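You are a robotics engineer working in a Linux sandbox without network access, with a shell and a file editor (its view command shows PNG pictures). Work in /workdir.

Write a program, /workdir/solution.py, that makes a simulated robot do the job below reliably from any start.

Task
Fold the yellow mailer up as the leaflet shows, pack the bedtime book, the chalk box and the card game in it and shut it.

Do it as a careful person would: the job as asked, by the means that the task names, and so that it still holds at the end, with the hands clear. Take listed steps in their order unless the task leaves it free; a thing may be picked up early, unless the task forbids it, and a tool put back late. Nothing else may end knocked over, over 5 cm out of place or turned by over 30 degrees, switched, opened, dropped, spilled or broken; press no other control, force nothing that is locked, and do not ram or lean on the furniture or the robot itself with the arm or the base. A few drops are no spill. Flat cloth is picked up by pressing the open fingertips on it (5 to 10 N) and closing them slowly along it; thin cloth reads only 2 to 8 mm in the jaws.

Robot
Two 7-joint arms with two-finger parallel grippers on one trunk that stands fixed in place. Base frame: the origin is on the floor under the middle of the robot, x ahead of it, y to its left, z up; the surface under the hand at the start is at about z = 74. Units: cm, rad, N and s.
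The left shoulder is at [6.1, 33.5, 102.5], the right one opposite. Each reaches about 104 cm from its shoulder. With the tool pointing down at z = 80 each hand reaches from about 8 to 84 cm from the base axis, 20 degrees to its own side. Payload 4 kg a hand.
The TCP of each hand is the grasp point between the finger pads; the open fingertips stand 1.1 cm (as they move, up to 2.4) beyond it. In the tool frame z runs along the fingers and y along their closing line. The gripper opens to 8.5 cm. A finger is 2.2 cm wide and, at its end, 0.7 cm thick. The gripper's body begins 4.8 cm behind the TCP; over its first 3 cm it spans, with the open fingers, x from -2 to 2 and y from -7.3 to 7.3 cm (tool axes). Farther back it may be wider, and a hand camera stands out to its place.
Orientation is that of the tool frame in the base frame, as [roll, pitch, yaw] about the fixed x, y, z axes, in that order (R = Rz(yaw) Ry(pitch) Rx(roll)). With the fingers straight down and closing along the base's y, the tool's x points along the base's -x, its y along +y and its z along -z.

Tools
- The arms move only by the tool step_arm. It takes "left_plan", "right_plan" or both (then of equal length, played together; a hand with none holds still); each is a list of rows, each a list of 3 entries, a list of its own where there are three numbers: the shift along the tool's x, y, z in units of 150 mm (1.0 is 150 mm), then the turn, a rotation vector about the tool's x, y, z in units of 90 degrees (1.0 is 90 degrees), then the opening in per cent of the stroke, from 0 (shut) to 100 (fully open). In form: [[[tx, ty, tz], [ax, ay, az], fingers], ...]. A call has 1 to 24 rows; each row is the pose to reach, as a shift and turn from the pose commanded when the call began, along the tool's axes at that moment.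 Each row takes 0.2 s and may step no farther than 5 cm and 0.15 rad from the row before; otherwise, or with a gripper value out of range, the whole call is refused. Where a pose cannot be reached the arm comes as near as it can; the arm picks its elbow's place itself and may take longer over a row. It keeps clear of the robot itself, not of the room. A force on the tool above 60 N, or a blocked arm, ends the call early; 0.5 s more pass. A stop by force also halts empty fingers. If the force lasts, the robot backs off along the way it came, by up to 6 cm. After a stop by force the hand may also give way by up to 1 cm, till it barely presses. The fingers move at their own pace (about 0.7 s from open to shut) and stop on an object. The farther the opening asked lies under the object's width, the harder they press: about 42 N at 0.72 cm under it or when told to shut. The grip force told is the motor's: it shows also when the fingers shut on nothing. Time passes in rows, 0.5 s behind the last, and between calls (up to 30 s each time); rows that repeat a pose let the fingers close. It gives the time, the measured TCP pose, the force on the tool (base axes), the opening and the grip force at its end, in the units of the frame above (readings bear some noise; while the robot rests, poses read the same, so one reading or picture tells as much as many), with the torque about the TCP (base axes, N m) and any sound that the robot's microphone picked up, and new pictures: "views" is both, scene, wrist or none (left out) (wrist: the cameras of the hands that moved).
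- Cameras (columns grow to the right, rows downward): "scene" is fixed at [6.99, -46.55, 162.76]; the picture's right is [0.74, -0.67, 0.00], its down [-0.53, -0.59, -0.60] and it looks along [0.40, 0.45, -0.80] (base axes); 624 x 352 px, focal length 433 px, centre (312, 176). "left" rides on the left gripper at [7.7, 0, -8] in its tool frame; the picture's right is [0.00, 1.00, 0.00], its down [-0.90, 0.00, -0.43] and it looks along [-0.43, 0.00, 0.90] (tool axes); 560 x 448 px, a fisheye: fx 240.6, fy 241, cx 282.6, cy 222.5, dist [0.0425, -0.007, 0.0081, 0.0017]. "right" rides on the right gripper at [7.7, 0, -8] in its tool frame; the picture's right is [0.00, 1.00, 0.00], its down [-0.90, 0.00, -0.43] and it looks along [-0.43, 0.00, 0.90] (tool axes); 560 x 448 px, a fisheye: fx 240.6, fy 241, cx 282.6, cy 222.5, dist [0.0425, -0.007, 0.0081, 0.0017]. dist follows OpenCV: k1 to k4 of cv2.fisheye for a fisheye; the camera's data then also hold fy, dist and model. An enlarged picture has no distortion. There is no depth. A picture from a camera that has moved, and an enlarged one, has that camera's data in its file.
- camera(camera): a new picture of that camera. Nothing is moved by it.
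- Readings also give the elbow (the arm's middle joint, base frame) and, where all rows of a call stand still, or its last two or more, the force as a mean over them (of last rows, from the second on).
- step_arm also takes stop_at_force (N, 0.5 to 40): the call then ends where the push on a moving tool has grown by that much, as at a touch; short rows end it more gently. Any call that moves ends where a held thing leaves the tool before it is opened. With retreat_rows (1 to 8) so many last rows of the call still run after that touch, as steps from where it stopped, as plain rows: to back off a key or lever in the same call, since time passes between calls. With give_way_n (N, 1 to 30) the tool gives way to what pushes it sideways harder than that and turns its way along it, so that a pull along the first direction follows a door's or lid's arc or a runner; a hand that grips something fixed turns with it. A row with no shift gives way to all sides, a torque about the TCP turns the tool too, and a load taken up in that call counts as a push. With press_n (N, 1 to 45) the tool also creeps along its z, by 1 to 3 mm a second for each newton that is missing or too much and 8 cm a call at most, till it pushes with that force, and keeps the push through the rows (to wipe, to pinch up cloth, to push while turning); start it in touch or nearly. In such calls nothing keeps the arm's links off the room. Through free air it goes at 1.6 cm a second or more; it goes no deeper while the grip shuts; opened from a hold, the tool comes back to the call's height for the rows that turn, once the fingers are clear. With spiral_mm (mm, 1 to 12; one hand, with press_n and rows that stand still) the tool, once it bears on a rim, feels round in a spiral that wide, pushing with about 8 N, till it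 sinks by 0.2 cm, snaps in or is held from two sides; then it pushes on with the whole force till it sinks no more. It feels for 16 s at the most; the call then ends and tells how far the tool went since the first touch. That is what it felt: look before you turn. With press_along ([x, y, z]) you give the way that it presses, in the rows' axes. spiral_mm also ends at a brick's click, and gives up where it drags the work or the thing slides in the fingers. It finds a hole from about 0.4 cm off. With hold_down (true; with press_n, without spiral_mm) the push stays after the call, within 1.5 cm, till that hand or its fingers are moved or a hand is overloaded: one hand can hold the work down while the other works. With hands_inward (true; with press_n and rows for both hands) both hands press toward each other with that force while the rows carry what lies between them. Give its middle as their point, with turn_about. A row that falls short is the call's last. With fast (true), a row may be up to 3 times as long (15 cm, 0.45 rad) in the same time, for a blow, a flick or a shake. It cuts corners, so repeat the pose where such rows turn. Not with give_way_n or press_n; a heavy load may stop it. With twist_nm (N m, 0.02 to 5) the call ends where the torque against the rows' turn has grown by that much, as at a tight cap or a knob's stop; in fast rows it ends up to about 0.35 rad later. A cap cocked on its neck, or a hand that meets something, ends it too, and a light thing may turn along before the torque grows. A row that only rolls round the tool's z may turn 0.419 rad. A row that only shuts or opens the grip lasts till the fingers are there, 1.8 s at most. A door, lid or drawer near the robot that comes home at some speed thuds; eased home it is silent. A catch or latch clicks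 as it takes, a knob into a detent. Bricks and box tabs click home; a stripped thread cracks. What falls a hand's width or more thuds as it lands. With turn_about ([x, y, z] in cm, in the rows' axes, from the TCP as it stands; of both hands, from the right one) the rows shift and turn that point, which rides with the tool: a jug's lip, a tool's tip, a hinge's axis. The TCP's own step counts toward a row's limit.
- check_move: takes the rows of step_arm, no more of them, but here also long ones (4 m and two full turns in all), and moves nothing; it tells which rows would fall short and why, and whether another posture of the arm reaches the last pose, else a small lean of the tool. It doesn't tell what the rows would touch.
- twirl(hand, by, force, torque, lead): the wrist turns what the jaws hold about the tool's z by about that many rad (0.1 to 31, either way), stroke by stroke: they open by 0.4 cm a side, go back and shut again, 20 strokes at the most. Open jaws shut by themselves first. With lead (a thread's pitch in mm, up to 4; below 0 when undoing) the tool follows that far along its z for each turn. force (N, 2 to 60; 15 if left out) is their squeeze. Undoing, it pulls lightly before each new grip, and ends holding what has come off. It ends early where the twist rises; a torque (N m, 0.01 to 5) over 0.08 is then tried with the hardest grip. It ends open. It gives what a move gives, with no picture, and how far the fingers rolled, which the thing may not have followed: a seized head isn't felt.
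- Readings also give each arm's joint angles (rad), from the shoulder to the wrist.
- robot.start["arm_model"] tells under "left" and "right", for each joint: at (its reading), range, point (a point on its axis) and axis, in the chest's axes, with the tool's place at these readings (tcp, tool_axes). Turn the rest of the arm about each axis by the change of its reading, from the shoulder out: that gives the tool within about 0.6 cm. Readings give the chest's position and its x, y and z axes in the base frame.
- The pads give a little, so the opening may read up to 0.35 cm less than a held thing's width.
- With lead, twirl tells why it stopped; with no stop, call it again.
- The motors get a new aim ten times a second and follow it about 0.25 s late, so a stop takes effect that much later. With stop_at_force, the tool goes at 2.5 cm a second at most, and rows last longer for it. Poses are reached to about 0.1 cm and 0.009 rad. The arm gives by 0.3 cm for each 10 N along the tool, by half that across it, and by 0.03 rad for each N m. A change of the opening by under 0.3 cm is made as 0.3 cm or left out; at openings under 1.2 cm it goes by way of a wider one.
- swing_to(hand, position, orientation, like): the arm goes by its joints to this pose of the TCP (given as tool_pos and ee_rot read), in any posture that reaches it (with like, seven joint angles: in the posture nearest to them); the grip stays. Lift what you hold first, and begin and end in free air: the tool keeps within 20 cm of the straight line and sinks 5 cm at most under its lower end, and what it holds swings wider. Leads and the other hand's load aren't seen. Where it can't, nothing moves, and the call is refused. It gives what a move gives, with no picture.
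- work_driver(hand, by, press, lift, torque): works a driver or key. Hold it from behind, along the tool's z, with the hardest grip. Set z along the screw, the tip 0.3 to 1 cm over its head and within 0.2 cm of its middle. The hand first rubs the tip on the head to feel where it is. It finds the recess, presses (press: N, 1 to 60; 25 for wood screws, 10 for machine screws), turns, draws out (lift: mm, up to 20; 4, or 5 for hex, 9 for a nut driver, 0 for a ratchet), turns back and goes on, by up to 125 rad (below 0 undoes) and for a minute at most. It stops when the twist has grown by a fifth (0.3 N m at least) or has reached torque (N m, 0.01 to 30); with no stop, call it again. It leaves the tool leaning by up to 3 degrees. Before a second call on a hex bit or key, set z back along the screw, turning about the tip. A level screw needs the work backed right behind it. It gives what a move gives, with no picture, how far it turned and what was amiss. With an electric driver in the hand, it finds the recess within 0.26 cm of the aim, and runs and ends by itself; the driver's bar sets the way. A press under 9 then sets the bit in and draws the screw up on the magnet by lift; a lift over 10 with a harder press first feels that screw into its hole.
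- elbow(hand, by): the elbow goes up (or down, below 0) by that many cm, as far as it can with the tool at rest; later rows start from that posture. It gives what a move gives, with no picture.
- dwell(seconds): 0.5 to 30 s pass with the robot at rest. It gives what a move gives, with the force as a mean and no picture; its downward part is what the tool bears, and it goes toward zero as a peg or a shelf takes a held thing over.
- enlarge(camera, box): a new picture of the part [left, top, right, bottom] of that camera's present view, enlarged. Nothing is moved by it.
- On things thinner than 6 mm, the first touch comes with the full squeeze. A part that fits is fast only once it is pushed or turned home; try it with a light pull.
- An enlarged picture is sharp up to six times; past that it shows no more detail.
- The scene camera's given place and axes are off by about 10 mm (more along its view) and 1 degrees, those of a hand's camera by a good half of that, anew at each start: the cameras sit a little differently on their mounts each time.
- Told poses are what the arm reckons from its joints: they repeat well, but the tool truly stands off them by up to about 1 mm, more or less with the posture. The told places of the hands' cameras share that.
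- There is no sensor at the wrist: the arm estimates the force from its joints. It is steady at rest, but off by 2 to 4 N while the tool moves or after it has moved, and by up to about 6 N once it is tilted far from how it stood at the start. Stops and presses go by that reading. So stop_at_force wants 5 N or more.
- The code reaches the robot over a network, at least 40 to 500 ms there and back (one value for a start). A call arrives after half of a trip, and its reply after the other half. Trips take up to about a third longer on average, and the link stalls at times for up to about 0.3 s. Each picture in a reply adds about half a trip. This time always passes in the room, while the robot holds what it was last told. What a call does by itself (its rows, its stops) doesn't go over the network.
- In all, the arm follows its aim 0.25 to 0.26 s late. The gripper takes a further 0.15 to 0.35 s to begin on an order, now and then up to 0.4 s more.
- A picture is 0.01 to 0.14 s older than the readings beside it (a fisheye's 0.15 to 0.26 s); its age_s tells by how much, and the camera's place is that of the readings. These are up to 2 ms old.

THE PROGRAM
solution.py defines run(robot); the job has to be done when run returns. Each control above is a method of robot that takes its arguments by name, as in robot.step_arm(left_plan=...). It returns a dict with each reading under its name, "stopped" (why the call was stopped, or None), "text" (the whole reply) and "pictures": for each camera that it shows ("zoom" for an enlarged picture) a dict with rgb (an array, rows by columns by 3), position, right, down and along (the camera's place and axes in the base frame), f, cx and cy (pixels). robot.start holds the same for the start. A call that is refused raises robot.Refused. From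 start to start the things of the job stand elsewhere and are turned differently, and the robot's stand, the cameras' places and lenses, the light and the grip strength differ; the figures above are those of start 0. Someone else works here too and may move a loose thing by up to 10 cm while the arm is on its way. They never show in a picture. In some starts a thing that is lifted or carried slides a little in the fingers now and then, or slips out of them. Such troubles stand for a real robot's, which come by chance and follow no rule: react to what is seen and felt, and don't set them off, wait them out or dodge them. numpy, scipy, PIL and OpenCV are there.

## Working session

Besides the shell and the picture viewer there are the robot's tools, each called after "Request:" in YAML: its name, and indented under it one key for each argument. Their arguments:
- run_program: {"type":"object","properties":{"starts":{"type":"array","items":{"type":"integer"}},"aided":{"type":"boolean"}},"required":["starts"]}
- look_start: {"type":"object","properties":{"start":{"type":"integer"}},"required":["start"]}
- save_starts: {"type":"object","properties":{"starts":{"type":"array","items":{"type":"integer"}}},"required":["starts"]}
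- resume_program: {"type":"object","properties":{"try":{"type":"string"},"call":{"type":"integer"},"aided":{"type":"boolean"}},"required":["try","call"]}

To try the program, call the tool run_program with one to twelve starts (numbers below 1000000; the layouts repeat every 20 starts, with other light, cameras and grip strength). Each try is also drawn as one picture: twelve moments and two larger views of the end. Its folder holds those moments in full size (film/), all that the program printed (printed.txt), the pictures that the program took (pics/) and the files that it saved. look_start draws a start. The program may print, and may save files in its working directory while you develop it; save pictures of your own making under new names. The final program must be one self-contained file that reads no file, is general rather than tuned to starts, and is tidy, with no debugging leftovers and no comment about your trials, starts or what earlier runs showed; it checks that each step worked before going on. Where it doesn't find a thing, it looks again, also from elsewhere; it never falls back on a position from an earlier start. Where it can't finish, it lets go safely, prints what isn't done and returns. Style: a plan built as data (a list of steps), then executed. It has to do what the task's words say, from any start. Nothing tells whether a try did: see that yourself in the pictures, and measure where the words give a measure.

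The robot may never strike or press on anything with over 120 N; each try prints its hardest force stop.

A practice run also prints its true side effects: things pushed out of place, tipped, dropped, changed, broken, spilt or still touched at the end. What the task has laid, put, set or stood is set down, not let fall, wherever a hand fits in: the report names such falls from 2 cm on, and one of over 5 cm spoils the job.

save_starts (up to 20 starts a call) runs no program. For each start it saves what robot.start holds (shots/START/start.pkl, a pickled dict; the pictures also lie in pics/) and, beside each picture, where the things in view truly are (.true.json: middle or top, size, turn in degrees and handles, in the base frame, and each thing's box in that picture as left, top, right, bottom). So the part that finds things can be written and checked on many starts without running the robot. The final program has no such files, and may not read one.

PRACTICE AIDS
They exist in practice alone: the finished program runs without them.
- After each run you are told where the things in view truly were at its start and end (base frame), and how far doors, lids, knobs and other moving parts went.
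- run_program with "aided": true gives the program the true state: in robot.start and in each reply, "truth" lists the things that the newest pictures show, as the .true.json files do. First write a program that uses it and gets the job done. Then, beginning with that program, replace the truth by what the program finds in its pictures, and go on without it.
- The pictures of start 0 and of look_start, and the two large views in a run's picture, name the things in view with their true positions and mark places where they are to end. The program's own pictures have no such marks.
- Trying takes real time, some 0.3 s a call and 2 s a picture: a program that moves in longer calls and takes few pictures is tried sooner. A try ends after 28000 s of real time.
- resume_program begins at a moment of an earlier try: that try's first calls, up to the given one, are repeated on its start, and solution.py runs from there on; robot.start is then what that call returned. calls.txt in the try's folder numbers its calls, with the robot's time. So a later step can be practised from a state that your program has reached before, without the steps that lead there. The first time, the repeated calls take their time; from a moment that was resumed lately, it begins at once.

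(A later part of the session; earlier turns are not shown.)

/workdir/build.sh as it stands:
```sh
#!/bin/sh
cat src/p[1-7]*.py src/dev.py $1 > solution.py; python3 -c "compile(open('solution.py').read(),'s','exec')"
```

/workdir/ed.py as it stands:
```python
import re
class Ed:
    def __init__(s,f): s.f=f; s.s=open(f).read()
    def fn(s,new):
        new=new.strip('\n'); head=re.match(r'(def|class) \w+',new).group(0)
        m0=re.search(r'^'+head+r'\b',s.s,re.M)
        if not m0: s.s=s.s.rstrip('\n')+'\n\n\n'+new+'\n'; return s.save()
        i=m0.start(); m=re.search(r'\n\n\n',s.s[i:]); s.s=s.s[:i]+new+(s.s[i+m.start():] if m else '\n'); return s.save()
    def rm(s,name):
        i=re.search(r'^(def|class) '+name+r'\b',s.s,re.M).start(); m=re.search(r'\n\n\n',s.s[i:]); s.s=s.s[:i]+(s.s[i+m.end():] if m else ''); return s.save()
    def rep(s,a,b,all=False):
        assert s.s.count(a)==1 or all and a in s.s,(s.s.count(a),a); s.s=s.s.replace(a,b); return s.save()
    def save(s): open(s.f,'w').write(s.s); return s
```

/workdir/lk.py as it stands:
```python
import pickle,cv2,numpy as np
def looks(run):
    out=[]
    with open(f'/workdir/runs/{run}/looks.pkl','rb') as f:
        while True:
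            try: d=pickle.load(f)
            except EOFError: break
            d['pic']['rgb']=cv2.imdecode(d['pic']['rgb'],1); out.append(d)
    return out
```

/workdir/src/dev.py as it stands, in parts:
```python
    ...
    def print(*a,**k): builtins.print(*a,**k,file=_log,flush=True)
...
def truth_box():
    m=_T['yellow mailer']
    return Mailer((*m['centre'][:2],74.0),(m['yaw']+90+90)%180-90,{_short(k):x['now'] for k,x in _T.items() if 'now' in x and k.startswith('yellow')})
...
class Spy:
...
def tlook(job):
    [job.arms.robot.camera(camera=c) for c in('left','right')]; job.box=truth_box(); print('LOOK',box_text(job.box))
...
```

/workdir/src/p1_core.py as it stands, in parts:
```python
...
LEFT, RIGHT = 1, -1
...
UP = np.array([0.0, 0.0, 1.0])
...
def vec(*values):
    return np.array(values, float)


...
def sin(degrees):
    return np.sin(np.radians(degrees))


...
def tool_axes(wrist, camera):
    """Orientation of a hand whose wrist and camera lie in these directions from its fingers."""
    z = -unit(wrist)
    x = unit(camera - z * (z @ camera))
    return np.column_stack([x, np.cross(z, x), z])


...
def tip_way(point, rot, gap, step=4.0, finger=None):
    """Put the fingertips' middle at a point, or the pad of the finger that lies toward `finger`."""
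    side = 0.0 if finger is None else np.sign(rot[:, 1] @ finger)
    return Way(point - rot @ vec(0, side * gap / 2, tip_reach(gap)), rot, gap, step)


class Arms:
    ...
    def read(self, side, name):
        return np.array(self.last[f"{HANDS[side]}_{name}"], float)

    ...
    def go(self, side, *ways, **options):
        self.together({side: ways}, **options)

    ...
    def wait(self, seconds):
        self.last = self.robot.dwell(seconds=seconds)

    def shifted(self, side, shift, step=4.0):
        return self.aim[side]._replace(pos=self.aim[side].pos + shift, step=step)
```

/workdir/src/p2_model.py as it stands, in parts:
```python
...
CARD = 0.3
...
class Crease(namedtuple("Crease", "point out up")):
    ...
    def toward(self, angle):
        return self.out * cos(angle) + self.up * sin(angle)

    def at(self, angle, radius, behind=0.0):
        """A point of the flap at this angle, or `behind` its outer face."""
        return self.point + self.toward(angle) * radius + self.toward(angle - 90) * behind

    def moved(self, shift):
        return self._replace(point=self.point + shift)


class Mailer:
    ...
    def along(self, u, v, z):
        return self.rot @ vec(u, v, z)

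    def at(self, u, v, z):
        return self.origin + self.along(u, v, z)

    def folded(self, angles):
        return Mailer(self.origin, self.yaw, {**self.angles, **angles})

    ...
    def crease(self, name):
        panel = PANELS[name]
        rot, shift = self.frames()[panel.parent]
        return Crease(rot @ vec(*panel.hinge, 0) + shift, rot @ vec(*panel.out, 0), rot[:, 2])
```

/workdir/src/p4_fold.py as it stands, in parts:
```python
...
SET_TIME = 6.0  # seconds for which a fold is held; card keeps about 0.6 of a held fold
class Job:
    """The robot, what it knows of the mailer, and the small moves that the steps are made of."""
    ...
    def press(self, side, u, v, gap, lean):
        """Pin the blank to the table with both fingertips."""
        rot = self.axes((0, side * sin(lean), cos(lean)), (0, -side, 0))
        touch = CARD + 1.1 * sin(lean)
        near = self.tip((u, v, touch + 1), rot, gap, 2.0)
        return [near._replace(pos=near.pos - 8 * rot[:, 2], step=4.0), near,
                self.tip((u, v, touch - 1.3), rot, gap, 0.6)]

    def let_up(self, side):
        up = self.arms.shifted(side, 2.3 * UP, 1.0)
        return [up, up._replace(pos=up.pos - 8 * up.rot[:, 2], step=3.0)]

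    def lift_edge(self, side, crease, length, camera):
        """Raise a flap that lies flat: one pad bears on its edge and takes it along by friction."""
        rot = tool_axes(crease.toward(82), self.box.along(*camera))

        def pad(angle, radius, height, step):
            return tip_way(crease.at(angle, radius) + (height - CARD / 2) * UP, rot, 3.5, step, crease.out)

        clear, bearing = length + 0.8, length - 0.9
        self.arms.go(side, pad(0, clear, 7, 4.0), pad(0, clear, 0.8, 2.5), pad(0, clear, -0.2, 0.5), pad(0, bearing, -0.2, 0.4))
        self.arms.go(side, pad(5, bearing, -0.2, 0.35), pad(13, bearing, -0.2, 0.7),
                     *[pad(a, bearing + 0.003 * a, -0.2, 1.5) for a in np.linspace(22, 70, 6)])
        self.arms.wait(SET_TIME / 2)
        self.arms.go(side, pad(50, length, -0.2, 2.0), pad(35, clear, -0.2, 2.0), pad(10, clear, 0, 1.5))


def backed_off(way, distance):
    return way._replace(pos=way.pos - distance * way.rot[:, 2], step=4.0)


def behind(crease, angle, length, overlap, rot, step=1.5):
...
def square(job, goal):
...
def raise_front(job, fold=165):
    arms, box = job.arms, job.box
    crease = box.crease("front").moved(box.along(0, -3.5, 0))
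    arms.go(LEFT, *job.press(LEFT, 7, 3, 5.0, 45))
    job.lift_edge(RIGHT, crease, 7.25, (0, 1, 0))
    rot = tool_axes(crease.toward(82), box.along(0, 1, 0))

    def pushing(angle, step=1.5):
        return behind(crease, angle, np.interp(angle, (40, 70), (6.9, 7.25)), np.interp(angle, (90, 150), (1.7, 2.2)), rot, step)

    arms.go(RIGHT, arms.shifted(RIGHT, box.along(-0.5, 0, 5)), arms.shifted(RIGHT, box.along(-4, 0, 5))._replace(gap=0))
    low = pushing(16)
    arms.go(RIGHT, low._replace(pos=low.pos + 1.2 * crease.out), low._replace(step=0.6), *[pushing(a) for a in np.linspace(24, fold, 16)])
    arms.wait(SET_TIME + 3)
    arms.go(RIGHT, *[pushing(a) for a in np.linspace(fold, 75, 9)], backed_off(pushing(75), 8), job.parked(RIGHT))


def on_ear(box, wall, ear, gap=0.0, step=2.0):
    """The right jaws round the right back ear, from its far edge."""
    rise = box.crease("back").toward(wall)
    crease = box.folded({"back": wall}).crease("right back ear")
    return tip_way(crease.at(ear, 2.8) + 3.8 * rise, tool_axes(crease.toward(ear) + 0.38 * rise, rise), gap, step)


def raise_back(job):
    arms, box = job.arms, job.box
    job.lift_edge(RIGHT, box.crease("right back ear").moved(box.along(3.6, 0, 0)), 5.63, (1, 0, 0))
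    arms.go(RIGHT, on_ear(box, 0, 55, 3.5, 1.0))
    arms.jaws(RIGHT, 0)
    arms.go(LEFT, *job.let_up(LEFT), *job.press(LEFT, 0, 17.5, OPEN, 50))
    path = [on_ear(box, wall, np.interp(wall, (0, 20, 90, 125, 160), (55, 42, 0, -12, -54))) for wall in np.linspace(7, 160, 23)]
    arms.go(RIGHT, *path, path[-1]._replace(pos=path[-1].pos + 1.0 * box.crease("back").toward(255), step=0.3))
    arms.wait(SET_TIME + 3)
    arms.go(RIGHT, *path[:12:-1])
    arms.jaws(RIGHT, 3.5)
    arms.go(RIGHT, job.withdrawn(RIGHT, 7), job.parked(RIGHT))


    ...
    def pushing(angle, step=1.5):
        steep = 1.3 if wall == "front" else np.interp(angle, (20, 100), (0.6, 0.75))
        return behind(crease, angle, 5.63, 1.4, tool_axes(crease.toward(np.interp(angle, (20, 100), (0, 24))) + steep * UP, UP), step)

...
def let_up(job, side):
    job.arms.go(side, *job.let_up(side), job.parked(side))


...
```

```bash
cd /workdir && ./lg 1 130
```

```text
runs/035_start11/ 08:12:16
[1] run:7 t39 R[-9  0  5] g3.7 e123 (47.8 27.6 0.0 -2 t0)   
[2] run:8 t42 R[-8  0 -2] g3.7 e124 (48.1 27.5 0.1 -1 t0) f=23  
RES 2 [-9.  0.  5.] [-6.  0. -2.] [-8.  0. -2.] 23.3
[3] run:10 t46 R[ 0  0 -2] g3.5 e125 (48.1 27.5 0.0 -1 t0) f=4  
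4.7
[4] run:7 t50 R[-10  -2   6] g3.7 e123 (48.1 27.5 0.0 -1 t0)   
[5] run:8 t52 R[ 1  1 -2] g3.4 e123 (48.3 27.5 0.1 0 t0) f=9 ['stopped in row 4 (right hand): the held thing left the tool; the co
[6] run:8 t53 L[1 0 0] g5.2 e114 (48.3 27.5 0.1 0 t0)   
[7] run:8 t56 R[-3  0 -3] g3.4 e124 (49.2 27.5 0.6 1 t5) f=15 b=4  
RES 2 [-10.  -2.   6.] [-1.  0.  0.] [-3.  0. -3.] 15.0
[8] run:10 t60 R[ 1  1 -2] g3.4 e125 (49.2 27.5 0.0 1 t0) b=0 f=6  
6.3
[9] run:7 t63 R[-5  0  4] g3.5 e123 (49.6 27.6 0.0 1 t0) f=4  
[10] run:8 t65 R[-4  0 -3] g3.4 e124 (50.0 27.5 0.3 2 t2) f=15 b=2  
RES 1 [-5.  0.  4.] [-1. -1. -1.] [-4.  0. -3.] 15.1
[11] run:10 t70 R[ 1  2 -1] g3.4 e125 (50.0 27.5 0.0 2 t0) b=0 f=4  
4.7
[12] run:7 t72 R[-6  0  4] g3.5 e123 (50.4 27.6 0.0 2 t0)   
[13] run:8 t74 R[-2  0 -3] g3.4 e124 (51.1 27.6 0.4 4 t3) f=18 b=2  
RES 2 [-6. -0.  4.] [-2. -1. -2.] [-2.  0. -3.] 18.1
[14] run:10 t79 R[ 1  1 -1] g3.4 e125 (51.1 27.6 0.0 4 t0) f=6 b=0  
6.4
[15] run:7 t82 R[-6  0  4] g3.5 e123 (51.5 27.7 0.0 4 t0) f=4  
[16] run:8 t84 R[-3 -2 -3] g3.4 e124 (52.1 27.7 0.3 6 t2) f=20 b=2  
RES 2 [-6. -0.  4.] [-2. -1. -1.] [-3. -2. -3.] 20.3
[17] run:10 t89 R[-1  1 -1] g3.4 e125 (52.1 27.7 0.0 6 t0) f=6 b=0  
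6.1
[18] run:7 t92 R[-5 -2  4] g3.5 e123 (52.5 27.8 0.0 6 t0) f=4  
[19] run:8 t94 R[-2  0 -3] g3.4 e124 (53.5 28.0 0.4 8 t3) f=24 b=3  
RES 3 [-5. -2.  4.] [-1. -1. -2.] [-2. -0. -3.] 24.5
[20] run:10 t99 R[0 0 0] g3.4 e125 (53.5 28.0 0.0 8 t0) f=6 b=0  
6.8
[21] run:7 t102 R[-6 -1  4] g3.5 e122 (53.9 28.1 0.0 9 t0) f=4  
[22] run:8 t104 R[ 1  1 -1] g3.4 e123 (54.7 28.2 0.0 11 t0) f=6  
RES 3 [-6. -1.  4.] [ 0. -0.  1.] [ 1.  1. -1.] 6.9
[23] run:10 t109 R[ 0  1 -2] g3.4 e124 (54.7 28.2 0.0 11 t0)   
6.5
```

```bash
cd /workdir && python3 - <<'E'
from ed import Ed
e=Ed('src/p4_fold.py')
i=e.s.index('    def lift_edge'); j=e.s.index('\n\n\ndef backed_off')
e.s=e.s[:i]+'''    def lift_edge(self, side, crease, length, camera, top=65):
        """Raise a flap that lies flat: the back of a finger bears on its edge and takes it along."""
        rot = tool_axes(crease.toward(90), self.box.along(*camera))

        def nail(angle, radius, height, step):
            return tip_way(crease.at(angle, radius) + 0.75 * crease.out + (height - CARD / 2) * UP, rot, 0, step)

        clear, bearing = length + 0.9, length - 0.85
        self.arms.go(side, nail(0, clear, 7, 4.0), nail(0, clear, 0.8, 2.5), nail(0, clear, -0.3, 0.5), nail(0, bearing, -0.3, 0.4))
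        self.arms.go(side, nail(6, bearing, -0.3, 0.3), nail(15, bearing, -0.3, 0.5),
                     *[nail(a, bearing + 0.005 * a, -0.3, 0.7) for a in np.arange(20, top + 1, 5)])
        if top<20: print('RES',self.arms.read(side,'force').round(),truth_box().angles['front']); return self.arms.go(side,nail(5,clear,0,1.0),nail(0,clear+.5,2,1.0))
        self.arms.wait(SET_TIME / 2)
        self.arms.go(side, nail(50, length, -0.3, 2.0), nail(35, clear, -0.3, 2.0), nail(20, clear + 1.5, 0, 1.5))'''+e.s[j:]
e.rep('''    arms.go(RIGHT, arms.shifted(RIGHT, box.along(-0.5, 0, 5)), arms.shifted(RIGHT, box.along(-4, 0, 5))._replace(gap=0))
    low = pushing(16)
    arms.go(RIGHT, low._replace(pos=low.pos + 1.2 * crease.out)''','''    low = pushing(16)
    arms.go(RIGHT, low._replace(pos=low.pos + 1.6 * crease.out)''')
e.rep('''    arms.go(RIGHT, on_ear(box, 0, 55, 3.5, 1.0))
''','''    beside = tip_way(crease.at(10, 6.5), tool_axes(crease.toward(82), box.along(1, 0, 0)), 3.5, 1.5, crease.out)
    arms.go(RIGHT, arms.shifted(RIGHT, 3 * UP)._replace(gap=3.5))
    arms.go(RIGHT, beside._replace(pos=beside.pos + 4 * UP), beside, on_ear(box, 0, 55, 3.5, 1.0))
''')
e.rep('''    job.lift_edge(RIGHT, box.crease("right back ear").moved(box.along(3.6, 0, 0)), 5.63, (1, 0, 0))
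''','''    crease = box.crease("right back ear").moved(box.along(3.6, 0, 0))
    job.lift_edge(RIGHT, crease, 5.63, (1, 0, 0))
''')
E
cat > e.py <<'E'
def run(robot):
    job=Job(Spy(robot)); tlook(job); a=job.arms; L,R=1,-1
    square(job,vec(np.clip(job.box.origin[0],43,48),27,74)); tlook(job)
    a.go(L,*job.press(L,7,3,5.0,45))
    for k in range(5):
        job.box=box=truth_box(); job.lift_edge(R,box.folded({'front':0}).crease('front').moved(box.along(0,-3.5,0)),7.25,(0,1,0),15)
    let_up(job,L); job.box=truth_box(); raise_front(job); tlook(job); raise_back(job); tlook(job)
E
./build.sh e.py
```

```text
(no output)
```

Request:
run_program:
  starts: [11,13]
  aided: true

```text
start 11: the program ran to its end; ended at 161 s after 55 calls; force stops 0; side effects: parcel left inner is still touched; picture: runs/036_start11/film.png
truly, at the start (base frame, cm): yellow mailer middle [51.1, 26.1, 74.1], turned -133.0 degrees; bedtime book middle [65.0, -14.9, 75.3], turned 169.0 degrees; yellow mailer inside top [51.4, 25.9, 74.3], turned -133.0 degrees; chalk box middle [56.4, -13.2, 75.3], turned 79.0 degrees; card game middle [47.8, -11.5, 75.3], turned 79.0 degrees; yellow mailer left outer wall middle [60.3, 36.1, 74.1], turned to 0.0 degrees (shut 90.0, open 0.0); gift tray middle [56.4, -13.2, 74.5], turned 79.0 degrees; yellow mailer left front ear middle [52.3, 41.7, 74.1], turned to -0.0 degrees (shut 90.0, open 0.0); yellow mailer front wall middle [43.9, 32.8, 74.1], turned to 0.0 degrees (shut 90.0, open 0.0); yellow mailer left wall top middle [63.0, 39.0, 74.1], turned to 0.0 degrees (shut 90.0, open 0.0); yellow mailer left back ear middle [66.5, 28.6, 74.1], turned to 0.0 degrees (shut 90.0, open 0.0); yellow mailer back wall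 middle [58.3, 19.5, 74.1], turned to -0.0 degrees (shut 90.0, open 0.0); yellow mailer left inner wall middle [65.7, 41.9, 74.1], turned to 0.0 degrees (shut 90.0, open 0.0); yellow mailer right lid wing middle [57.6, 4.5, 74.1], turned to 0.0 degrees (shut 90.0, open 0.0); yellow mailer right outer wall middle [41.9, 16.2, 74.1], turned to 0.0 degrees (shut 90.0, open 0.0); yellow mailer right front ear middle [35.7, 23.7, 74.1], turned to -0.0 degrees (shut 90.0, open 0.0)
truly, at the end (base frame, cm): yellow mailer middle [49.2, 27.1, 74.2], turned -88.0 degrees; bedtime book middle [65.0, -14.9, 75.3], turned 169.0 degrees; yellow mailer inside top [49.6, 27.1, 74.3], turned -88.0 degrees; chalk box middle [56.4, -13.2, 75.3], turned 79.0 degrees; card game middle [47.8, -11.5, 75.3], turned 79.0 degrees; yellow mailer left wall top middle [48.7, 44.6, 74.1], turned to -0.5 degrees (shut 90.0, open 0.0); yellow mailer left inner wall middle [48.5, 48.5, 74.1], turned to 0.5 degrees (shut 90.0, open 0.0); yellow mailer left outer wall middle [48.8, 40.6, 74.2], turned to 0.0 degrees (shut 90.0, open 0.0); yellow mailer left back ear middle [55.9, 39.5, 77.6], turned to -17.9 degrees (shut 90.0, open 0.0); yellow mailer left front ear middle [39.2, 39.1, 74.5], turned to 0.1 degrees (shut 90.0, open 0.0); yellow mailer left lid wing middle [55.3, 38.8, 87.5], turned to 0.2 degrees (shut 90.0, open 0.0); yellow mailer back wall middle [55.4, 27.3, 77.8], turned to 88.8 degrees (shut 90.0, open 0.0); yellow mailer right lid wing middle [56.0, 15.9, 87.5], turned to 0.1 degrees (shut 90.0, open 0.0); yellow mailer front wall middle [39.5, 26.8, 74.5], turned to 5.9 degrees (shut 90.0, open 0.0); yellow mailer lid middle [55.6, 27.3, 87.4], turned to 0.0 degrees (shut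 90.0, open 0.0); yellow mailer tuck flap middle [55.8, 27.3, 96.7], turned to -0.0 degrees (shut 90.0, open 0.0)
truly, parts that move: yellow mailer left outer wall turns from 90 (shut) to 0 (open) degrees: 0 at the start, -6.1 to 0.3 on the way, 0 at the end; yellow mailer left front ear turns from 90 (shut) to 0 (open) degrees: -0 at the start, -0 to 0.1 on the way, 0.1 at the end; yellow mailer front wall turns from 90 (shut) to 0 (open) degrees: 0 at the start, 0 to 8.8 on the way, 5.9 at the end; yellow mailer left wall top turns from 90 (shut) to 0 (open) degrees: 0 at the start, -0.5 to 1.6 on the way, -0.5 at the end; yellow mailer left back ear turns from 90 (shut) to 0 (open) degrees: 0 at the start, -37.3 to 0.3 on the way, -17.9 at the end; yellow mailer back wall turns from 90 (shut) to 0 (open) degrees: -0 at the start, -0 to 97 on the way, 88.8 at the end; yellow mailer left inner wall turns from 90 (shut) to 0 (open) degrees: 0 at the start, 0 to 2.9 on the way, 0.5 at the end; yellow mailer right lid wing turns from 90 (shut) to 0 (open) degrees: 0 at the start, 0 to 0.1 on the way, 0.1 at the end

start 13: the program ran to its end; ended at 151 s after 54 calls; force stops 0; side effects: parcel left inner is still touched; picture: runs/036_start13/film.png
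truly, at the start (base frame, cm): yellow mailer middle [41.3, 15.1, 74.1], turned -125.0 degrees; bedtime book middle [31.9, -20.4, 75.3], turned -62.0 degrees; yellow mailer inside top [41.7, 14.9, 74.3], turned -125.0 degrees; chalk box middle [36.0, -28.2, 75.3], turned -152.0 degrees; card game middle [40.1, -36.0, 75.3], turned -152.0 degrees; gift tray middle [36.0, -28.2, 74.5], turned -152.0 degrees; yellow mailer back wall middle [49.4, 9.5, 74.1], turned to -0.0 degrees (shut 90.0, open 0.0); yellow mailer right back ear middle [42.3, -0.5, 74.1], turned to 0.0 degrees (shut 90.0, open 0.0); yellow mailer right outer wall middle [33.6, 4.0, 74.1], turned to 0.0 degrees (shut 90.0, open 0.0); yellow mailer lid middle [57.3, 4.1, 74.1], turned to -0.0 degrees (shut 90.0, open 0.0); yellow mailer right lid wing middle [50.8, -5.4, 74.1], turned to 0.0 degrees (shut 90.0, open 0.0); yellow mailer left back ear middle [56.3, 19.7, 74.1], turned to 0.0 degrees (shut 90.0, open 0.0); yellow mailer right wall top middle [31.4, 0.8, 74.1], turned to 0.0 degrees (shut 90.0, open 0.0); yellow mailer front wall middle [33.3, 20.7, 74.1], turned to 0.0 degrees (shut 90.0, open 0.0); yellow mailer left outer wall middle [49.0, 26.2, 74.1], turned to 0.0 degrees (shut 90.0, open 0.0); yellow mailer right front ear middle [26.4, 10.6, 74.1], turned to -0.0 degrees (shut 90.0, open 0.0)
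truly, at the end (base frame, cm): yellow mailer middle [42.9, 25.9, 74.2], turned -90.0 degrees; bedtime book middle [31.9, -20.4, 75.3], turned -62.0 degrees; yellow mailer inside top [43.3, 25.9, 74.3], turned -90.0 degrees; chalk box middle [36.0, -28.2, 75.3], turned -152.0 degrees; card game middle [40.1, -36.0, 75.3], turned -152.0 degrees; yellow mailer left wall top middle [43.0, 43.4, 74.1], turned to -0.5 degrees (shut 90.0, open 0.0); yellow mailer left inner wall middle [43.1, 47.3, 74.1], turned to 0.5 degrees (shut 90.0, open 0.0); yellow mailer left outer wall middle [43.0, 39.4, 74.2], turned to 0.0 degrees (shut 90.0, open 0.0); yellow mailer left back ear middle [50.0, 38.1, 77.6], turned to -14.1 degrees (shut 90.0, open 0.0); yellow mailer left front ear middle [35.4, 37.8, 77.7], turned to -34.6 degrees (shut 90.0, open 0.0); yellow mailer left lid wing middle [49.8, 37.3, 87.4], turned to 0.1 degrees (shut 90.0, open 0.0); yellow mailer front wall middle [36.8, 26.0, 77.8], turned to 91.4 degrees (shut 90.0, open 0.0); yellow mailer back wall middle [49.2, 25.9, 77.8], turned to 87.3 degrees (shut 90.0, open 0.0); yellow mailer right lid wing middle [49.6, 14.4, 87.4], turned to 0.1 degrees (shut 90.0, open 0.0); yellow mailer lid middle [49.7, 25.9, 87.4], turned to -0.4 degrees (shut 90.0, open 0.0); yellow mailer tuck flap middle [50.3, 25.9, 96.7], turned to -1.1 degrees (shut 90.0, open 0.0)
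truly, parts that move: yellow mailer back wall turns from 90 (shut) to 0 (open) degrees: -0 at the start, -0 to 87.3 on the way, 87.3 at the end; yellow mailer right back ear turns from 90 (shut) to 0 (open) degrees: 0 at the start, -51.7 to 62.9 on the way, -14.8 at the end; yellow mailer right outer wall turns from 90 (shut) to 0 (open) degrees: 0 at the start, 0 to 0.9 on the way, 0.6 at the end; yellow mailer lid turns from 90 (shut) to 0 (open) degrees: -0 at the start, -0.4 to 0.1 on the way, -0.4 at the end; yellow mailer right lid wing turns from 90 (shut) to 0 (open) degrees: 0 at the start, 0 to 0.1 on the way, 0.1 at the end; yellow mailer left back ear turns from 90 (shut) to 0 (open) degrees: 0 at the start, -29.7 to 0.4 on the way, -14.1 at the end; yellow mailer right wall top turns from 90 (shut) to 0 (open) degrees: 0 at the start, 0 to 0.3 on the way, 0.3 at the end; yellow mailer front wall turns from 90 (shut) to 0 (open) degrees: 0 at the start, 0 to 156.7 on the way, 91.4 at the end
```

```bash
cd /workdir && for d in runs/036*; do grep -E 'RES|stopped' $d/log.txt | cut -c1-130; tail -n 22 $d/log.txt | cut -c1-130; done
```

```text
[5] square:11 t12 L[ 1 -1 -2] g2.0 e131 R[1 1 0] g2.0 e116 (48.5 27.4 0.1 -1 t0)  ['stopped in row 4 (left hand): the held thing l
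RES [-5. -0. -1.] 8.3
RES [-5.  0. -3.] 8.4
RES [-6.  2. -2.] 8.8
RES [-8.  2. -3.] 8.5
RES [-5.  2. -3.] 8.7
[25] let_up:1 t60 L[ 0  2 -2] g5.0 e115 (48.9 27.3 0.1 1 t0)  ['stopped in row 4 (left hand): the held thing left the tool; the co
[45] raise_back:8 t125 L[ 1 -1 -3] g5.0 e115 (49.2 27.2 0.1 2 t0)  ['stopped in row 4 (left hand): the held thing left the tool; t
[32] lift_edge:13 t80 R[0 1 0] g0.0 e125 (49.2 27.2 0.0 2 t0)   
[33] raise_front:11 t86 R[0 0 0] g0.0 e119 (49.2 27.2 0.0 2 t0)   
[34] raise_front:12 t96 L[ 0 -1 25] g5.2 e113 R[0 1 0] g0.0 e119 (49.2 27.2 0.0 2 t0)   
[35] raise_front:13 t100 R[1 2 1] g8.5 e137 (49.2 27.2 0.0 2 t0)   
LOOK (49.2 27.2 2.0) f=6
[38] lift_edge:8 t107 R[ -3 -11   7] g0.0 e115 (49.2 27.2 0.0 2 t0)   
[39] lift_edge:9 t111 R[-1 -7  9] g0.0 e114 (49.2 27.2 0.0 2 t0) rbe=62  
[40] lift_edge:12 t114 L[ 0  0 24] g5.2 e113 R[-1 -7  9] g0.0 e114 (49.2 27.2 0.0 2 t0)   
[41] lift_edge:13 t117 R[0 1 0] g0.0 e119 (49.2 27.2 0.0 2 t0) rbe=33  
[42] raise_back:5 t118 R[-1  1  0] g3.5 e120 (49.2 27.2 0.0 2 t0)   
[43] raise_back:6 t122 R[0 0 2] g3.5 e104 (49.2 27.2 0.0 2 t0) rbe=39  
[44] raise_back:7 t124 R[1 1 0] g0.3 e104 (49.2 27.2 0.0 2 t0) rbe=54  
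[45] raise_back:8 t125 L[ 1 -1 -3] g5.0 e115 (49.2 27.2 0.1 2 t0)  ['stopped in row 4 (left hand): the held thing left the tool; t
[46] raise_back:8 t126 R[1 1 2] g0.3 e104 (49.2 27.2 0.1 2 t0)   
[47] raise_back:8 t130 L[-5  0 25] g8.6 e111 (49.1 27.2 0.1 2 t0)   
[48] raise_back:10 t136 R[0 3 1] g0.3 e104 (49.1 27.2 0.1 2 t0) rbe=3 b=82  
[49] raise_back:10 t141 R[ 0 -4 17] g0.6 e125 (49.0 27.1 0.1 1 t0) rbe=-50 lbe=-22 b=147  
[50] raise_back:11 t151 L[-3  0 25] g8.6 e111 R[-1 -3 15] g0.5 e125 (49.0 27.1 0.3 1 t1) rbe=-53 li=2 lo=-4 lbe=-37 b=150  
[51] raise_back:12 t155 R[-1  1  0] g0.3 e103 (49.2 27.2 0.4 2 t2) lt=1 rbe=-3 lbe=-17 b=97  
[52] raise_back:13 t156 R[-1  1  1] g3.5 e103 (49.2 27.1 0.1 2 t0) lt=0 rbe=-15 li=0 lo=0 b=92  
[53] raise_back:14 t160 R[0 2 1] g8.5 e136 (49.2 27.1 0.1 2 t0) b=88  
LOOK (49.2 27.1 2.0) f=6 b=89 lbe=-18 rbe=-15
RES [-7. -2. -0.] 9.0
RES [-7.  1. -1.] 9.1
RES [-6. -0. -1.] 8.9
RES [-7.  2. -0.] 9.5
RES [-8. -2. -1.] 9.0
[24] let_up:1 t54 L[2 0 2] g4.9 e125 (42.9 26.0 0.1 -1 t0)  ['stopped in row 4 (left hand): the held thing left the tool; the comm
[44] raise_back:8 t116 L[ 2 -1  2] g4.9 e126 (43.1 26.1 0.1 0 t0)  ['stopped in row 4 (left hand): the held thing left the tool; t
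[31] lift_edge:13 t74 R[-1  0 -2] g0.0 e126 (43.0 26.0 0.0 0 t0) f=28  
[32] raise_front:11 t79 R[-9 -7 22] g0.0 e123 (43.0 26.0 0.0 0 t0) f=146 rfe=-22 lfe=-22  
[33] raise_front:12 t89 L[ 0  0 30] g5.2 e123 R[-2 -1  8] g0.0 e123 (43.0 26.0 0.0 0 t0) f=156 rfe=-63 lfe=-63  
[34] raise_front:13 t94 R[ 0  2 -2] g8.5 e136 (43.0 26.0 0.0 0 t0) f=92 lfe=-34  
LOOK (43.0 26.0 0.0) f=93 lfe=-35 rfe=-64
[37] lift_edge:8 t100 R[ -3 -12   8] g0.0 e122 (43.0 26.0 0.0 0 t0)   
[38] lift_edge:9 t103 R[-3 -6 11] g0.0 e123 (43.0 26.0 0.0 0 t0) rbe=62  
[39] lift_edge:12 t107 L[ 1  0 30] g5.2 e123 R[-3 -6 11] g0.0 e123 (43.0 26.0 0.0 0 t0)   
[40] lift_edge:13 t109 R[0 0 1] g0.0 e125 (43.0 26.0 0.0 0 t0) rbe=33  
[41] raise_back:5 t110 R[0 0 1] g3.5 e127 (43.0 26.0 0.0 0 t0)   
[42] raise_back:6 t113 R[ 0 -1 -2] g3.5 e117 (43.0 26.0 0.0 0 t0) rbe=39  
[43] raise_back:7 t115 R[-1 -2  0] g0.3 e116 (43.0 26.0 0.0 0 t0) rbe=55  
[44] raise_back:8 t116 L[ 2 -1  2] g4.9 e126 (43.1 26.1 0.1 0 t0)  ['stopped in row 4 (left hand): the held thing left the tool; t
[45] raise_back:8 t118 R[ 0  1 -2] g0.3 e117 (43.0 26.0 0.1 0 t0)   
[46] raise_back:8 t122 L[-2  0 30] g8.6 e121 (43.0 26.0 0.1 0 t0)   
[47] raise_back:10 t127 R[ 1  8 -3] g0.3 e100 (42.9 26.0 0.2 0 t0) rbe=3 rfe=-34 b=82  
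[48] raise_back:10 t132 R[ 0 -6 18] g0.6 e127 (42.7 25.9 0.1 -1 t0) rbe=-50 lbe=-22 b=146  
[49] raise_back:11 t142 L[-1 -1 29] g8.6 e121 R[ 0 -6 17] g0.6 e127 (42.7 25.9 0.2 -1 t1) lo=-2 lbe=-29 b=148 f=91  
[50] raise_back:12 t145 R[-1  1 -2] g0.3 e100 (42.9 26.0 0.4 0 t1) rbe=-3 li=2 lo=-4 lbe=-14 b=96  
[51] raise_back:13 t147 R[ 1  3 -1] g3.5 e99 (42.9 25.9 0.1 0 t0) rbe=-14 li=0 lo=0 b=91  
[52] raise_back:14 t150 R[ 1  1 -1] g8.5 e134 (42.9 25.9 0.1 0 t0) b=87  
LOOK (42.9 25.9 0.0) f=91 b=87 lfe=-35 lbe=-14 rfe=-35 rbe=-15
```

```bash
cd /workdir && sed -n '26,37p' runs/036_start11/log.txt | cut -c1-130; ls runs/036_start11/film; python3 - <<'E'
from lk import *
L=looks('036_start11')
d=L[3]; im=d['pic']['rgb']; print(d['cam'])
d2=L[5]
cv2.imwrite('pics/m.png',np.hstack([im,d2['pic']['rgb']])[...,::-1])
E
```

```text
RES [-5.  2. -3.] 8.7
[24] lift_edge:11 t58 R[ 1  1 -1] g0.0 e124 (49.0 27.2 0.0 1 t0) f=0  
[25] let_up:1 t60 L[ 0  2 -2] g5.0 e115 (48.9 27.3 0.1 1 t0)  ['stopped in row 4 (left hand): the held thing left the tool; the co
[26] let_up:1 t61 R[ 1  1 -1] g0.0 e124 (48.9 27.3 0.1 1 t0)   
[27] let_up:1 t63 L[ 1  1 -3] g8.5 e125 (48.9 27.3 0.1 1 t0)   
[28] raise_front:3 t67 L[-2  0 25] g5.2 e113 (48.9 27.3 0.0 1 t0)   
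[29] lift_edge:8 t71 R[-9  0  6] g0.0 e122 (48.9 27.3 0.0 1 t0)   
[30] lift_edge:9 t75 R[ 0  1 -1] g0.0 e123 (49.2 27.2 0.0 2 t0) f=5  
[31] lift_edge:12 t78 L[ 0 -1 25] g5.2 e113 R[ 0  1 -1] g0.0 e123 (49.2 27.2 0.0 2 t0)   
[32] lift_edge:13 t80 R[0 1 0] g0.0 e125 (49.2 27.2 0.0 2 t0)   
[33] raise_front:11 t86 R[0 0 0] g0.0 e119 (49.2 27.2 0.0 2 t0)   
[34] raise_front:12 t96 L[ 0 -1 25] g5.2 e113 R[0 1 0] g0.0 e119 (49.2 27.2 0.0 2 t0)   
00_0s.png
01_12s.png
02_26s.png
03_39s.png
04_54s.png
05_67s.png
06_86s.png
07_101s.png
08_115s.png
09_130s.png
10_151s.png
11_161s.png
right
```

View /workdir/pics/m.png

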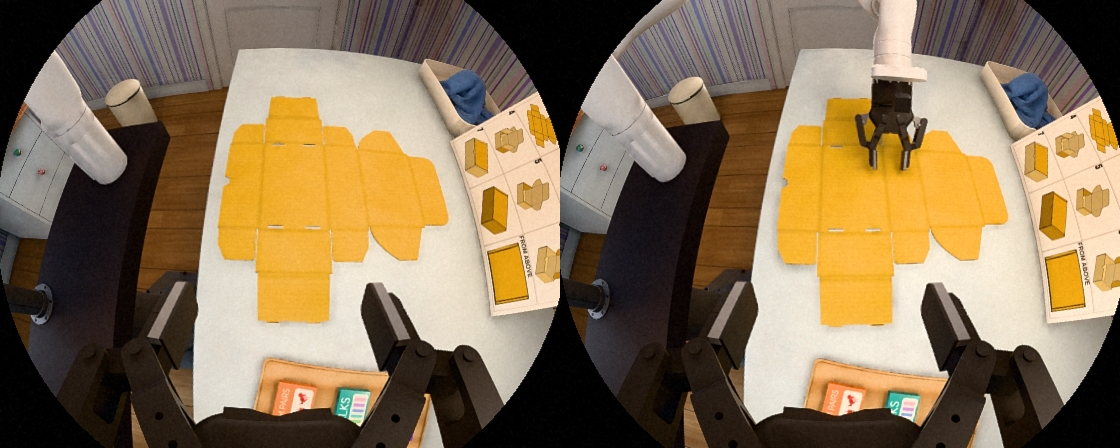

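```bash
cd /workdir && python3 - <<'E'
from ed import Ed
e=Ed('src/p4_fold.py')
i=e.s.index('    def lift_edge'); j=e.s.index('\n\n\ndef backed_off')
e.s=e.s[:i]+'''    def lift_edge(self, side, crease, length, camera):
        """Raise a flap that lies flat. A finger bears on its edge and takes it along by friction:
        first with its back, till the edge stays off the table, then with its pad, from lower down."""
        clear, bearing = length + 0.9, length - 0.9
        for gap, lean, thickness, top in ((0, 0, 0.75, 32), (4.0, 14, 0, 70)):
            rot = tool_axes(crease.toward(90 - lean), self.box.along(*camera))

            def finger(angle, radius, height, step):
                point = crease.at(angle, radius) + thickness * crease.out + (height - CARD / 2) * UP
                return tip_way(point + 0.7 * sin(lean) * UP, rot, gap, step, crease.out)

            self.arms.go(side, finger(0, clear, 6, 4.0), finger(0, clear, 3, 1.0), finger(0, clear, 0.8, 1.2),
                         finger(0, clear, -0.3, 0.6), finger(0, bearing, -0.3, 0.4))
            self.arms.go(side, finger(6, bearing, -0.3, 0.35),
                         *[finger(a, bearing + 0.004 * a, -0.3, 0.7) for a in np.linspace(12, top, 6)])
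            self.arms.wait(SET_TIME / 2)
            self.arms.go(side, finger(0.7 * top, length, -0.3, 2.0), finger(0.5 * top, clear, -0.3, 2.0),
                         finger(10, clear, 0, 1.5))'''+e.s[j:]
e.rep('''    low = pushing(16)
    arms.go(RIGHT, low._replace(pos=low.pos + 1.6 * crease.out)''','''    arms.go(RIGHT, arms.shifted(RIGHT, box.along(-0.5, 0, 5)), arms.shifted(RIGHT, box.along(-4, 0, 5))._replace(gap=0))
    low = pushing(16)
    arms.go(RIGHT, low._replace(pos=low.pos + 1.2 * crease.out)''')
e.rep('''    beside = tip_way(crease.at(10, 6.5), tool_axes(crease.toward(82), box.along(1, 0, 0)), 3.5, 1.5, crease.out)
    arms.go(RIGHT, arms.shifted(RIGHT, 3 * UP)._replace(gap=3.5))
    arms.go(RIGHT, beside._replace(pos=beside.pos + 4 * UP), beside, on_ear(box, 0, 55, 3.5, 1.0))
''','''    arms.go(RIGHT, on_ear(box, 0, 55, 3.5, 1.0))
''')
E
./build.sh e_full.py
```

```text
(no output)
```

Request:
run_program:
  starts: [7,11,16]
  aided: true

```text
start 7: the program ran to its end; ended at 379 s after 161 calls; force stops 0; side effects: gift book is still touched; picture: runs/037_start7/film.png
truly, at the start (base frame, cm): yellow mailer middle [52.5, 11.3, 74.1], turned -85.0 degrees; bedtime book middle [60.5, -25.4, 75.3], turned -1.0 degrees; yellow mailer inside top [52.9, 11.3, 74.3], turned -85.0 degrees; chalk box middle [69.3, -25.5, 75.3], turned -91.0 degrees; card game middle [78.1, -25.6, 75.3], turned -91.0 degrees; yellow mailer front wall middle [42.7, 10.4, 74.1], turned to 0.0 degrees (shut 90.0, open 0.0); yellow mailer left front ear middle [41.7, 22.6, 74.1], turned to -0.0 degrees (shut 90.0, open 0.0); yellow mailer left outer wall middle [51.2, 24.7, 74.1], turned to 0.0 degrees (shut 90.0, open 0.0); yellow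 mailer left wall top middle [50.9, 28.7, 74.1], turned to 0.0 degrees (shut 90.0, open 0.0); yellow mailer right front ear middle [44.0, -1.8, 74.1], turned to -0.0 degrees (shut 90.0, open 0.0); yellow mailer left inner wall middle [50.5, 32.6, 74.1], turned to 0.0 degrees (shut 90.0, open 0.0); yellow mailer back wall middle [62.3, 12.2, 74.1], turned to -0.0 degrees (shut 90.0, open 0.0); yellow mailer left back ear middle [61.0, 24.4, 74.1], turned to 0.0 degrees (shut 90.0, open 0.0); yellow mailer right outer wall middle [53.7, -2.2, 74.1], turned to 0.0 degrees (shut 90.0, open 0.0); gift tray middle [69.3, -25.5, 74.5], turned -91.0 degrees; yellow mailer right inner wall middle [54.4, -10.0, 74.1], turned to 0.0 degrees (shut 90.0, open 0.0)
truly, at the end (base frame, cm): yellow mailer middle [48.7, 26.6, 74.1], turned -88.0 degrees; bedtime book middle [49.1, 23.7, 88.5], turned 92.0 degrees; yellow mailer inside top [49.1, 26.6, 74.3], turned -88.0 degrees; chalk box middle [69.3, -25.5, 75.3], turned -91.0 degrees; card game middle [78.1, -25.6, 75.3], turned -91.0 degrees; yellow mailer lid middle [54.9, 26.7, 87.4], turned to 0.7 degrees (shut 90.0, open 0.0); yellow mailer tuck flap middle [54.9, 26.7, 96.7], turned to -0.0 degrees (shut 90.0, open 0.0); yellow mailer right lid wing middle [55.8, 15.4, 87.5], turned to -10.3 degrees (shut 90.0, open 0.0); yellow mailer right wall top middle [49.0, 17.0, 81.5], turned to 80.7 degrees (shut 90.0, open 0.0); yellow mailer right inner wall middle [49.0, 17.4, 78.0], turned to 98.7 degrees (shut 90.0, open 0.0); yellow mailer back wall middle [54.9, 26.7, 77.8], turned to 89.3 degrees (shut 90.0, open 0.0); yellow mailer right outer wall middle [49.0, 16.7, 77.8], turned to 89.7 degrees (shut 90.0, open 0.0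); yellow mailer front wall middle [42.5, 26.4, 77.8], turned to 90.0 degrees (shut 90.0, open 0.0); yellow mailer left wall top middle [48.4, 36.1, 81.5], turned to 86.5 degrees (shut 90.0, open 0.0); yellow mailer left lid wing middle [54.6, 38.2, 87.5], turned to 0.2 degrees (shut 90.0, open 0.0); yellow mailer left inner wall middle [48.4, 35.7, 77.9], turned to 92.9 degrees (shut 90.0, open 0.0)
truly, parts that move: yellow mailer front wall turns from 90 (shut) to 0 (open) degrees: 0 at the start, -0.1 to 156 on the way, 90 at the end; yellow mailer left front ear turns from 90 (shut) to 0 (open) degrees: -0 at the start, -61.4 to 150.9 on the way, 89.6 at the end; yellow mailer left outer wall turns from 90 (shut) to 0 (open) degrees: 0 at the start, -13.6 to 90.3 on the way, 89.6 at the end; yellow mailer left wall top turns from 90 (shut) to 0 (open) degrees: 0 at the start, -0.4 to 99.7 on the way, 86.5 at the end; yellow mailer right front ear turns from 90 (shut) to 0 (open) degrees: -0 at the start, -61.4 to 150.4 on the way, 89.6 at the end; yellow mailer left inner wall turns from 90 (shut) to 0 (open) degrees: 0 at the start, 0 to 110.1 on the way, 92.9 at the end; yellow mailer back wall turns from 90 (shut) to 0 (open) degrees: -0 at the start, -0 to 89.8 on the way, 89.3 at the end; yellow mailer left back ear turns from 90 (shut) to 0 (open) degrees: 0 at the start, -41.1 to 147 on the way, 89.5 at the end

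start 11: the program ran to its end; ended at 85 s after 37 calls; force stops 0; side effects: parcel is still touched; parcel back is still touched; picture: runs/037_start11/film.png
truly, at the start (base frame, cm): yellow mailer middle [51.1, 26.1, 74.1], turned -133.0 degrees; bedtime book middle [65.0, -14.9, 75.3], turned 169.0 degrees; yellow mailer inside top [51.4, 25.9, 74.3], turned -133.0 degrees; chalk box middle [56.4, -13.2, 75.3], turned 79.0 degrees; card game middle [47.8, -11.5, 75.3], turned 79.0 degrees; yellow mailer left outer wall middle [60.3, 36.1, 74.1], turned to 0.0 degrees (shut 90.0, open 0.0); gift tray middle [56.4, -13.2, 74.5], turned 79.0 degrees; yellow mailer left front ear middle [52.3, 41.7, 74.1], turned to -0.0 degrees (shut 90.0, open 0.0); yellow mailer front wall middle [43.9, 32.8, 74.1], turned to 0.0 degrees (shut 90.0, open 0.0); yellow mailer left wall top middle [63.0, 39.0, 74.1], turned to 0.0 degrees (shut 90.0, open 0.0); yellow mailer left back ear middle [66.5, 28.6, 74.1], turned to 0.0 degrees (shut 90.0, open 0.0); yellow mailer back wall middle [58.3, 19.5, 74.1], turned to -0.0 degrees (shut 90.0, open 0.0); yellow mailer left inner wall middle [65.7, 41.9, 74.1], turned to 0.0 degrees (shut 90.0, open 0.0); yellow mailer right lid wing middle [57.6, 4.5, 74.1], turned to 0.0 degrees (shut 90.0, open 0.0); yellow mailer right outer wall middle [41.9, 16.2, 74.1], turned to 0.0 degrees (shut 90.0, open 0.0); yellow mailer right front ear middle [35.7, 23.7, 74.1], turned to -0.0 degrees (shut 90.0, open 0.0)
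truly, at the end (base frame, cm): yellow mailer middle [48.0, 27.5, 74.1], turned -91.0 degrees; bedtime book middle [65.0, -14.9, 75.3], turned 169.0 degrees; yellow mailer inside top [48.4, 27.5, 74.3], turned -91.0 degrees; chalk box middle [56.4, -13.2, 75.3], turned 79.0 degrees; card game middle [47.8, -11.5, 75.3], turned 79.0 degrees; yellow mailer back wall middle [57.8, 27.4, 74.1], turned to -0.0 degrees (shut 90.0, open 0.0); yellow mailer left back ear middle [57.7, 39.7, 74.2], turned to 0.1 degrees (shut 90.0, open 0.0); yellow mailer left outer wall middle [48.1, 41.0, 74.2], turned to 0.2 degrees (shut 90.0, open 0.0); yellow mailer lid middle [67.4, 27.3, 74.1], turned to 0.0 degrees (shut 90.0, open 0.0); yellow mailer left lid wing middle [67.5, 38.7, 74.2], turned to 0.0 degrees (shut 90.0, open 0.0); yellow mailer left wall top middle [48.1, 45.0, 74.2], turned to 0.2 degrees (shut 90.0, open 0.0); yellow mailer right back ear middle [57.5, 15.1, 74.2], turned to 0.0 degrees (shut 90.0, open 0.0); yellow mailer front wall middle [38.2, 27.6, 74.2], turned to -0.0 degrees (shut 90.0, open 0.0); yellow mailer left front ear middle [38.4, 39.8, 74.1], turned to 0.0 degrees (shut 90.0, open 0.0); yellow mailer left inner wall middle [48.2, 48.9, 74.2], turned to 0.1 degrees (shut 90.0, open 0.0); yellow mailer right outer wall middle [47.8, 14.0, 74.2], turned to 0.2 degrees (shut 90.0, open 0.0)
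truly, parts that move: yellow mailer left outer wall turns from 90 (shut) to 0 (open) degrees: 0 at the start, 0 to 0.2 on the way, 0.2 at the end; yellow mailer left front ear turns from 90 (shut) to 0 (open) degrees: -0 at the start, -0 to -0 on the way, 0 at the end; yellow mailer front wall turns from 90 (shut) to 0 (open) degrees: 0 at the start, 0 to 0.2 on the way, -0 at the end; yellow mailer left wall top turns from 90 (shut) to 0 (open) degrees: 0 at the start, 0 to 0.2 on the way, 0.2 at the end; yellow mailer left back ear turns from 90 (shut) to 0 (open) degrees: 0 at the start, 0 to 0.1 on the way, 0.1 at the end; yellow mailer back wall turns from 90 (shut) to 0 (open) degrees: -0 at the start, -0 to -0 on the way, -0 at the end; yellow mailer left inner wall turns from 90 (shut) to 0 (open) degrees: 0 at the start, 0 to 0.1 on the way, 0.1 at the end; yellow mailer right lid wing turns from 90 (shut) to 0 (open) degrees: 0 at the start, 0 to 0 on the way, 0 at the end

start 16: the program ran to its end; ended at 13 s after 15 calls; force stops 0; side effects: none; picture: runs/037_start16/film.png
truly, at the start (base frame, cm): yellow mailer middle [55.3, 3.3, 74.1], turned -57.0 degrees; bedtime book middle [61.9, -30.4, 75.3], turned -13.0 degrees; yellow mailer inside top [55.7, 3.6, 74.3], turned -57.0 degrees; chalk box middle [70.4, -32.4, 75.3], turned -103.0 degrees; card game middle [79.0, -34.4, 75.3], turned -103.0 degrees; yellow mailer left front ear middle [40.5, 8.3, 74.1], turned to -0.0 degrees (shut 90.0, open 0.0); yellow mailer left outer wall middle [48.0, 14.7, 74.1], turned to 0.0 degrees (shut 90.0, open 0.0); yellow mailer front wall middle [47.1, -2.0, 74.1], turned to 0.0 degrees (shut 90.0, open 0.0); yellow mailer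 left wall top middle [45.8, 18.0, 74.1], turned to 0.0 degrees (shut 90.0, open 0.0); yellow mailer left inner wall middle [43.6, 21.3, 74.1], turned to 0.0 degrees (shut 90.0, open 0.0); yellow mailer left back ear middle [56.7, 18.9, 74.1], turned to 0.0 degrees (shut 90.0, open 0.0); yellow mailer back wall middle [63.6, 8.7, 74.1], turned to -0.0 degrees (shut 90.0, open 0.0); yellow mailer right front ear middle [53.9, -12.2, 74.1], turned to -0.0 degrees (shut 90.0, open 0.0); gift tray middle [70.4, -32.4, 74.5], turned -103.0 degrees; yellow mailer right outer wall middle [62.7, -8.0, 74.1], turned to 0.0 degrees (shut 90.0, open 0.0); yellow mailer left lid wing middle [65.4, 23.5, 74.1], turned to 0.0 degrees (shut 90.0, open 0.0)
truly, at the end (base frame, cm): yellow mailer middle [55.3, 3.3, 74.1], turned -57.0 degrees; bedtime book middle [61.9, -30.4, 75.3], turned -13.0 degrees; yellow mailer inside top [55.7, 3.6, 74.3], turned -57.0 degrees; chalk box middle [70.4, -32.4, 75.3], turned -103.0 degrees; card game middle [79.0, -34.4, 75.3], turned -103.0 degrees; yellow mailer left back ear middle [56.7, 18.9, 74.1], turned to 0.0 degrees (shut 90.0, open 0.0); yellow mailer left lid wing middle [65.4, 23.5, 74.1], turned to 0.0 degrees (shut 90.0, open 0.0); yellow mailer left outer wall middle [48.0, 14.7, 74.1], turned to 0.0 degrees (shut 90.0, open 0.0); yellow mailer left wall top middle [45.8, 18.0, 74.1], turned to 0.0 degrees (shut 90.0, open 0.0); yellow mailer back wall middle [63.6, 8.7, 74.1], turned to -0.0 degrees (shut 90.0, open 0.0); yellow mailer right front ear middle [53.9, -12.2, 74.1], turned to -0.0 degrees (shut 90.0, open 0.0); yellow mailer left inner wall middle [43.6, 21.3, 74.1], turned to 0.0 degrees (shut 90.0, open 0.0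); yellow mailer right outer wall middle [62.7, -8.0, 74.1], turned to 0.0 degrees (shut 90.0, open 0.0); yellow mailer right wall top middle [64.9, -11.3, 74.1], turned to 0.0 degrees (shut 90.0, open 0.0); yellow mailer lid middle [71.6, 13.9, 74.1], turned to -0.0 degrees (shut 90.0, open 0.0); yellow mailer right inner wall middle [67.0, -14.6, 74.1], turned to 0.0 degrees (shut 90.0, open 0.0)
truly, parts that move: yellow mailer left front ear turns from 90 (shut) to 0 (open) degrees: -0 at the start, -0 to -0 on the way, -0 at the end; yellow mailer left outer wall turns from 90 (shut) to 0 (open) degrees: 0 at the start, 0 to 0 on the way, 0 at the end; yellow mailer front wall turns from 90 (shut) to 0 (open) degrees: 0 at the start, 0 to 0 on the way, 0 at the end; yellow mailer left wall top turns from 90 (shut) to 0 (open) degrees: 0 at the start, 0 to 0 on the way, 0 at the end; yellow mailer left inner wall turns from 90 (shut) to 0 (open) degrees: 0 at the start, 0 to 0 on the way, 0 at the end; yellow mailer left back ear turns from 90 (shut) to 0 (open) degrees: 0 at the start, 0 to 0 on the way, 0 at the end; yellow mailer back wall turns from 90 (shut) to 0 (open) degrees: -0 at the start, -0 to -0 on the way, -0 at the end; yellow mailer right front ear turns from 90 (shut) to 0 (open) degrees: -0 at the start, -0 to -0 on the way, -0 at the end
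```

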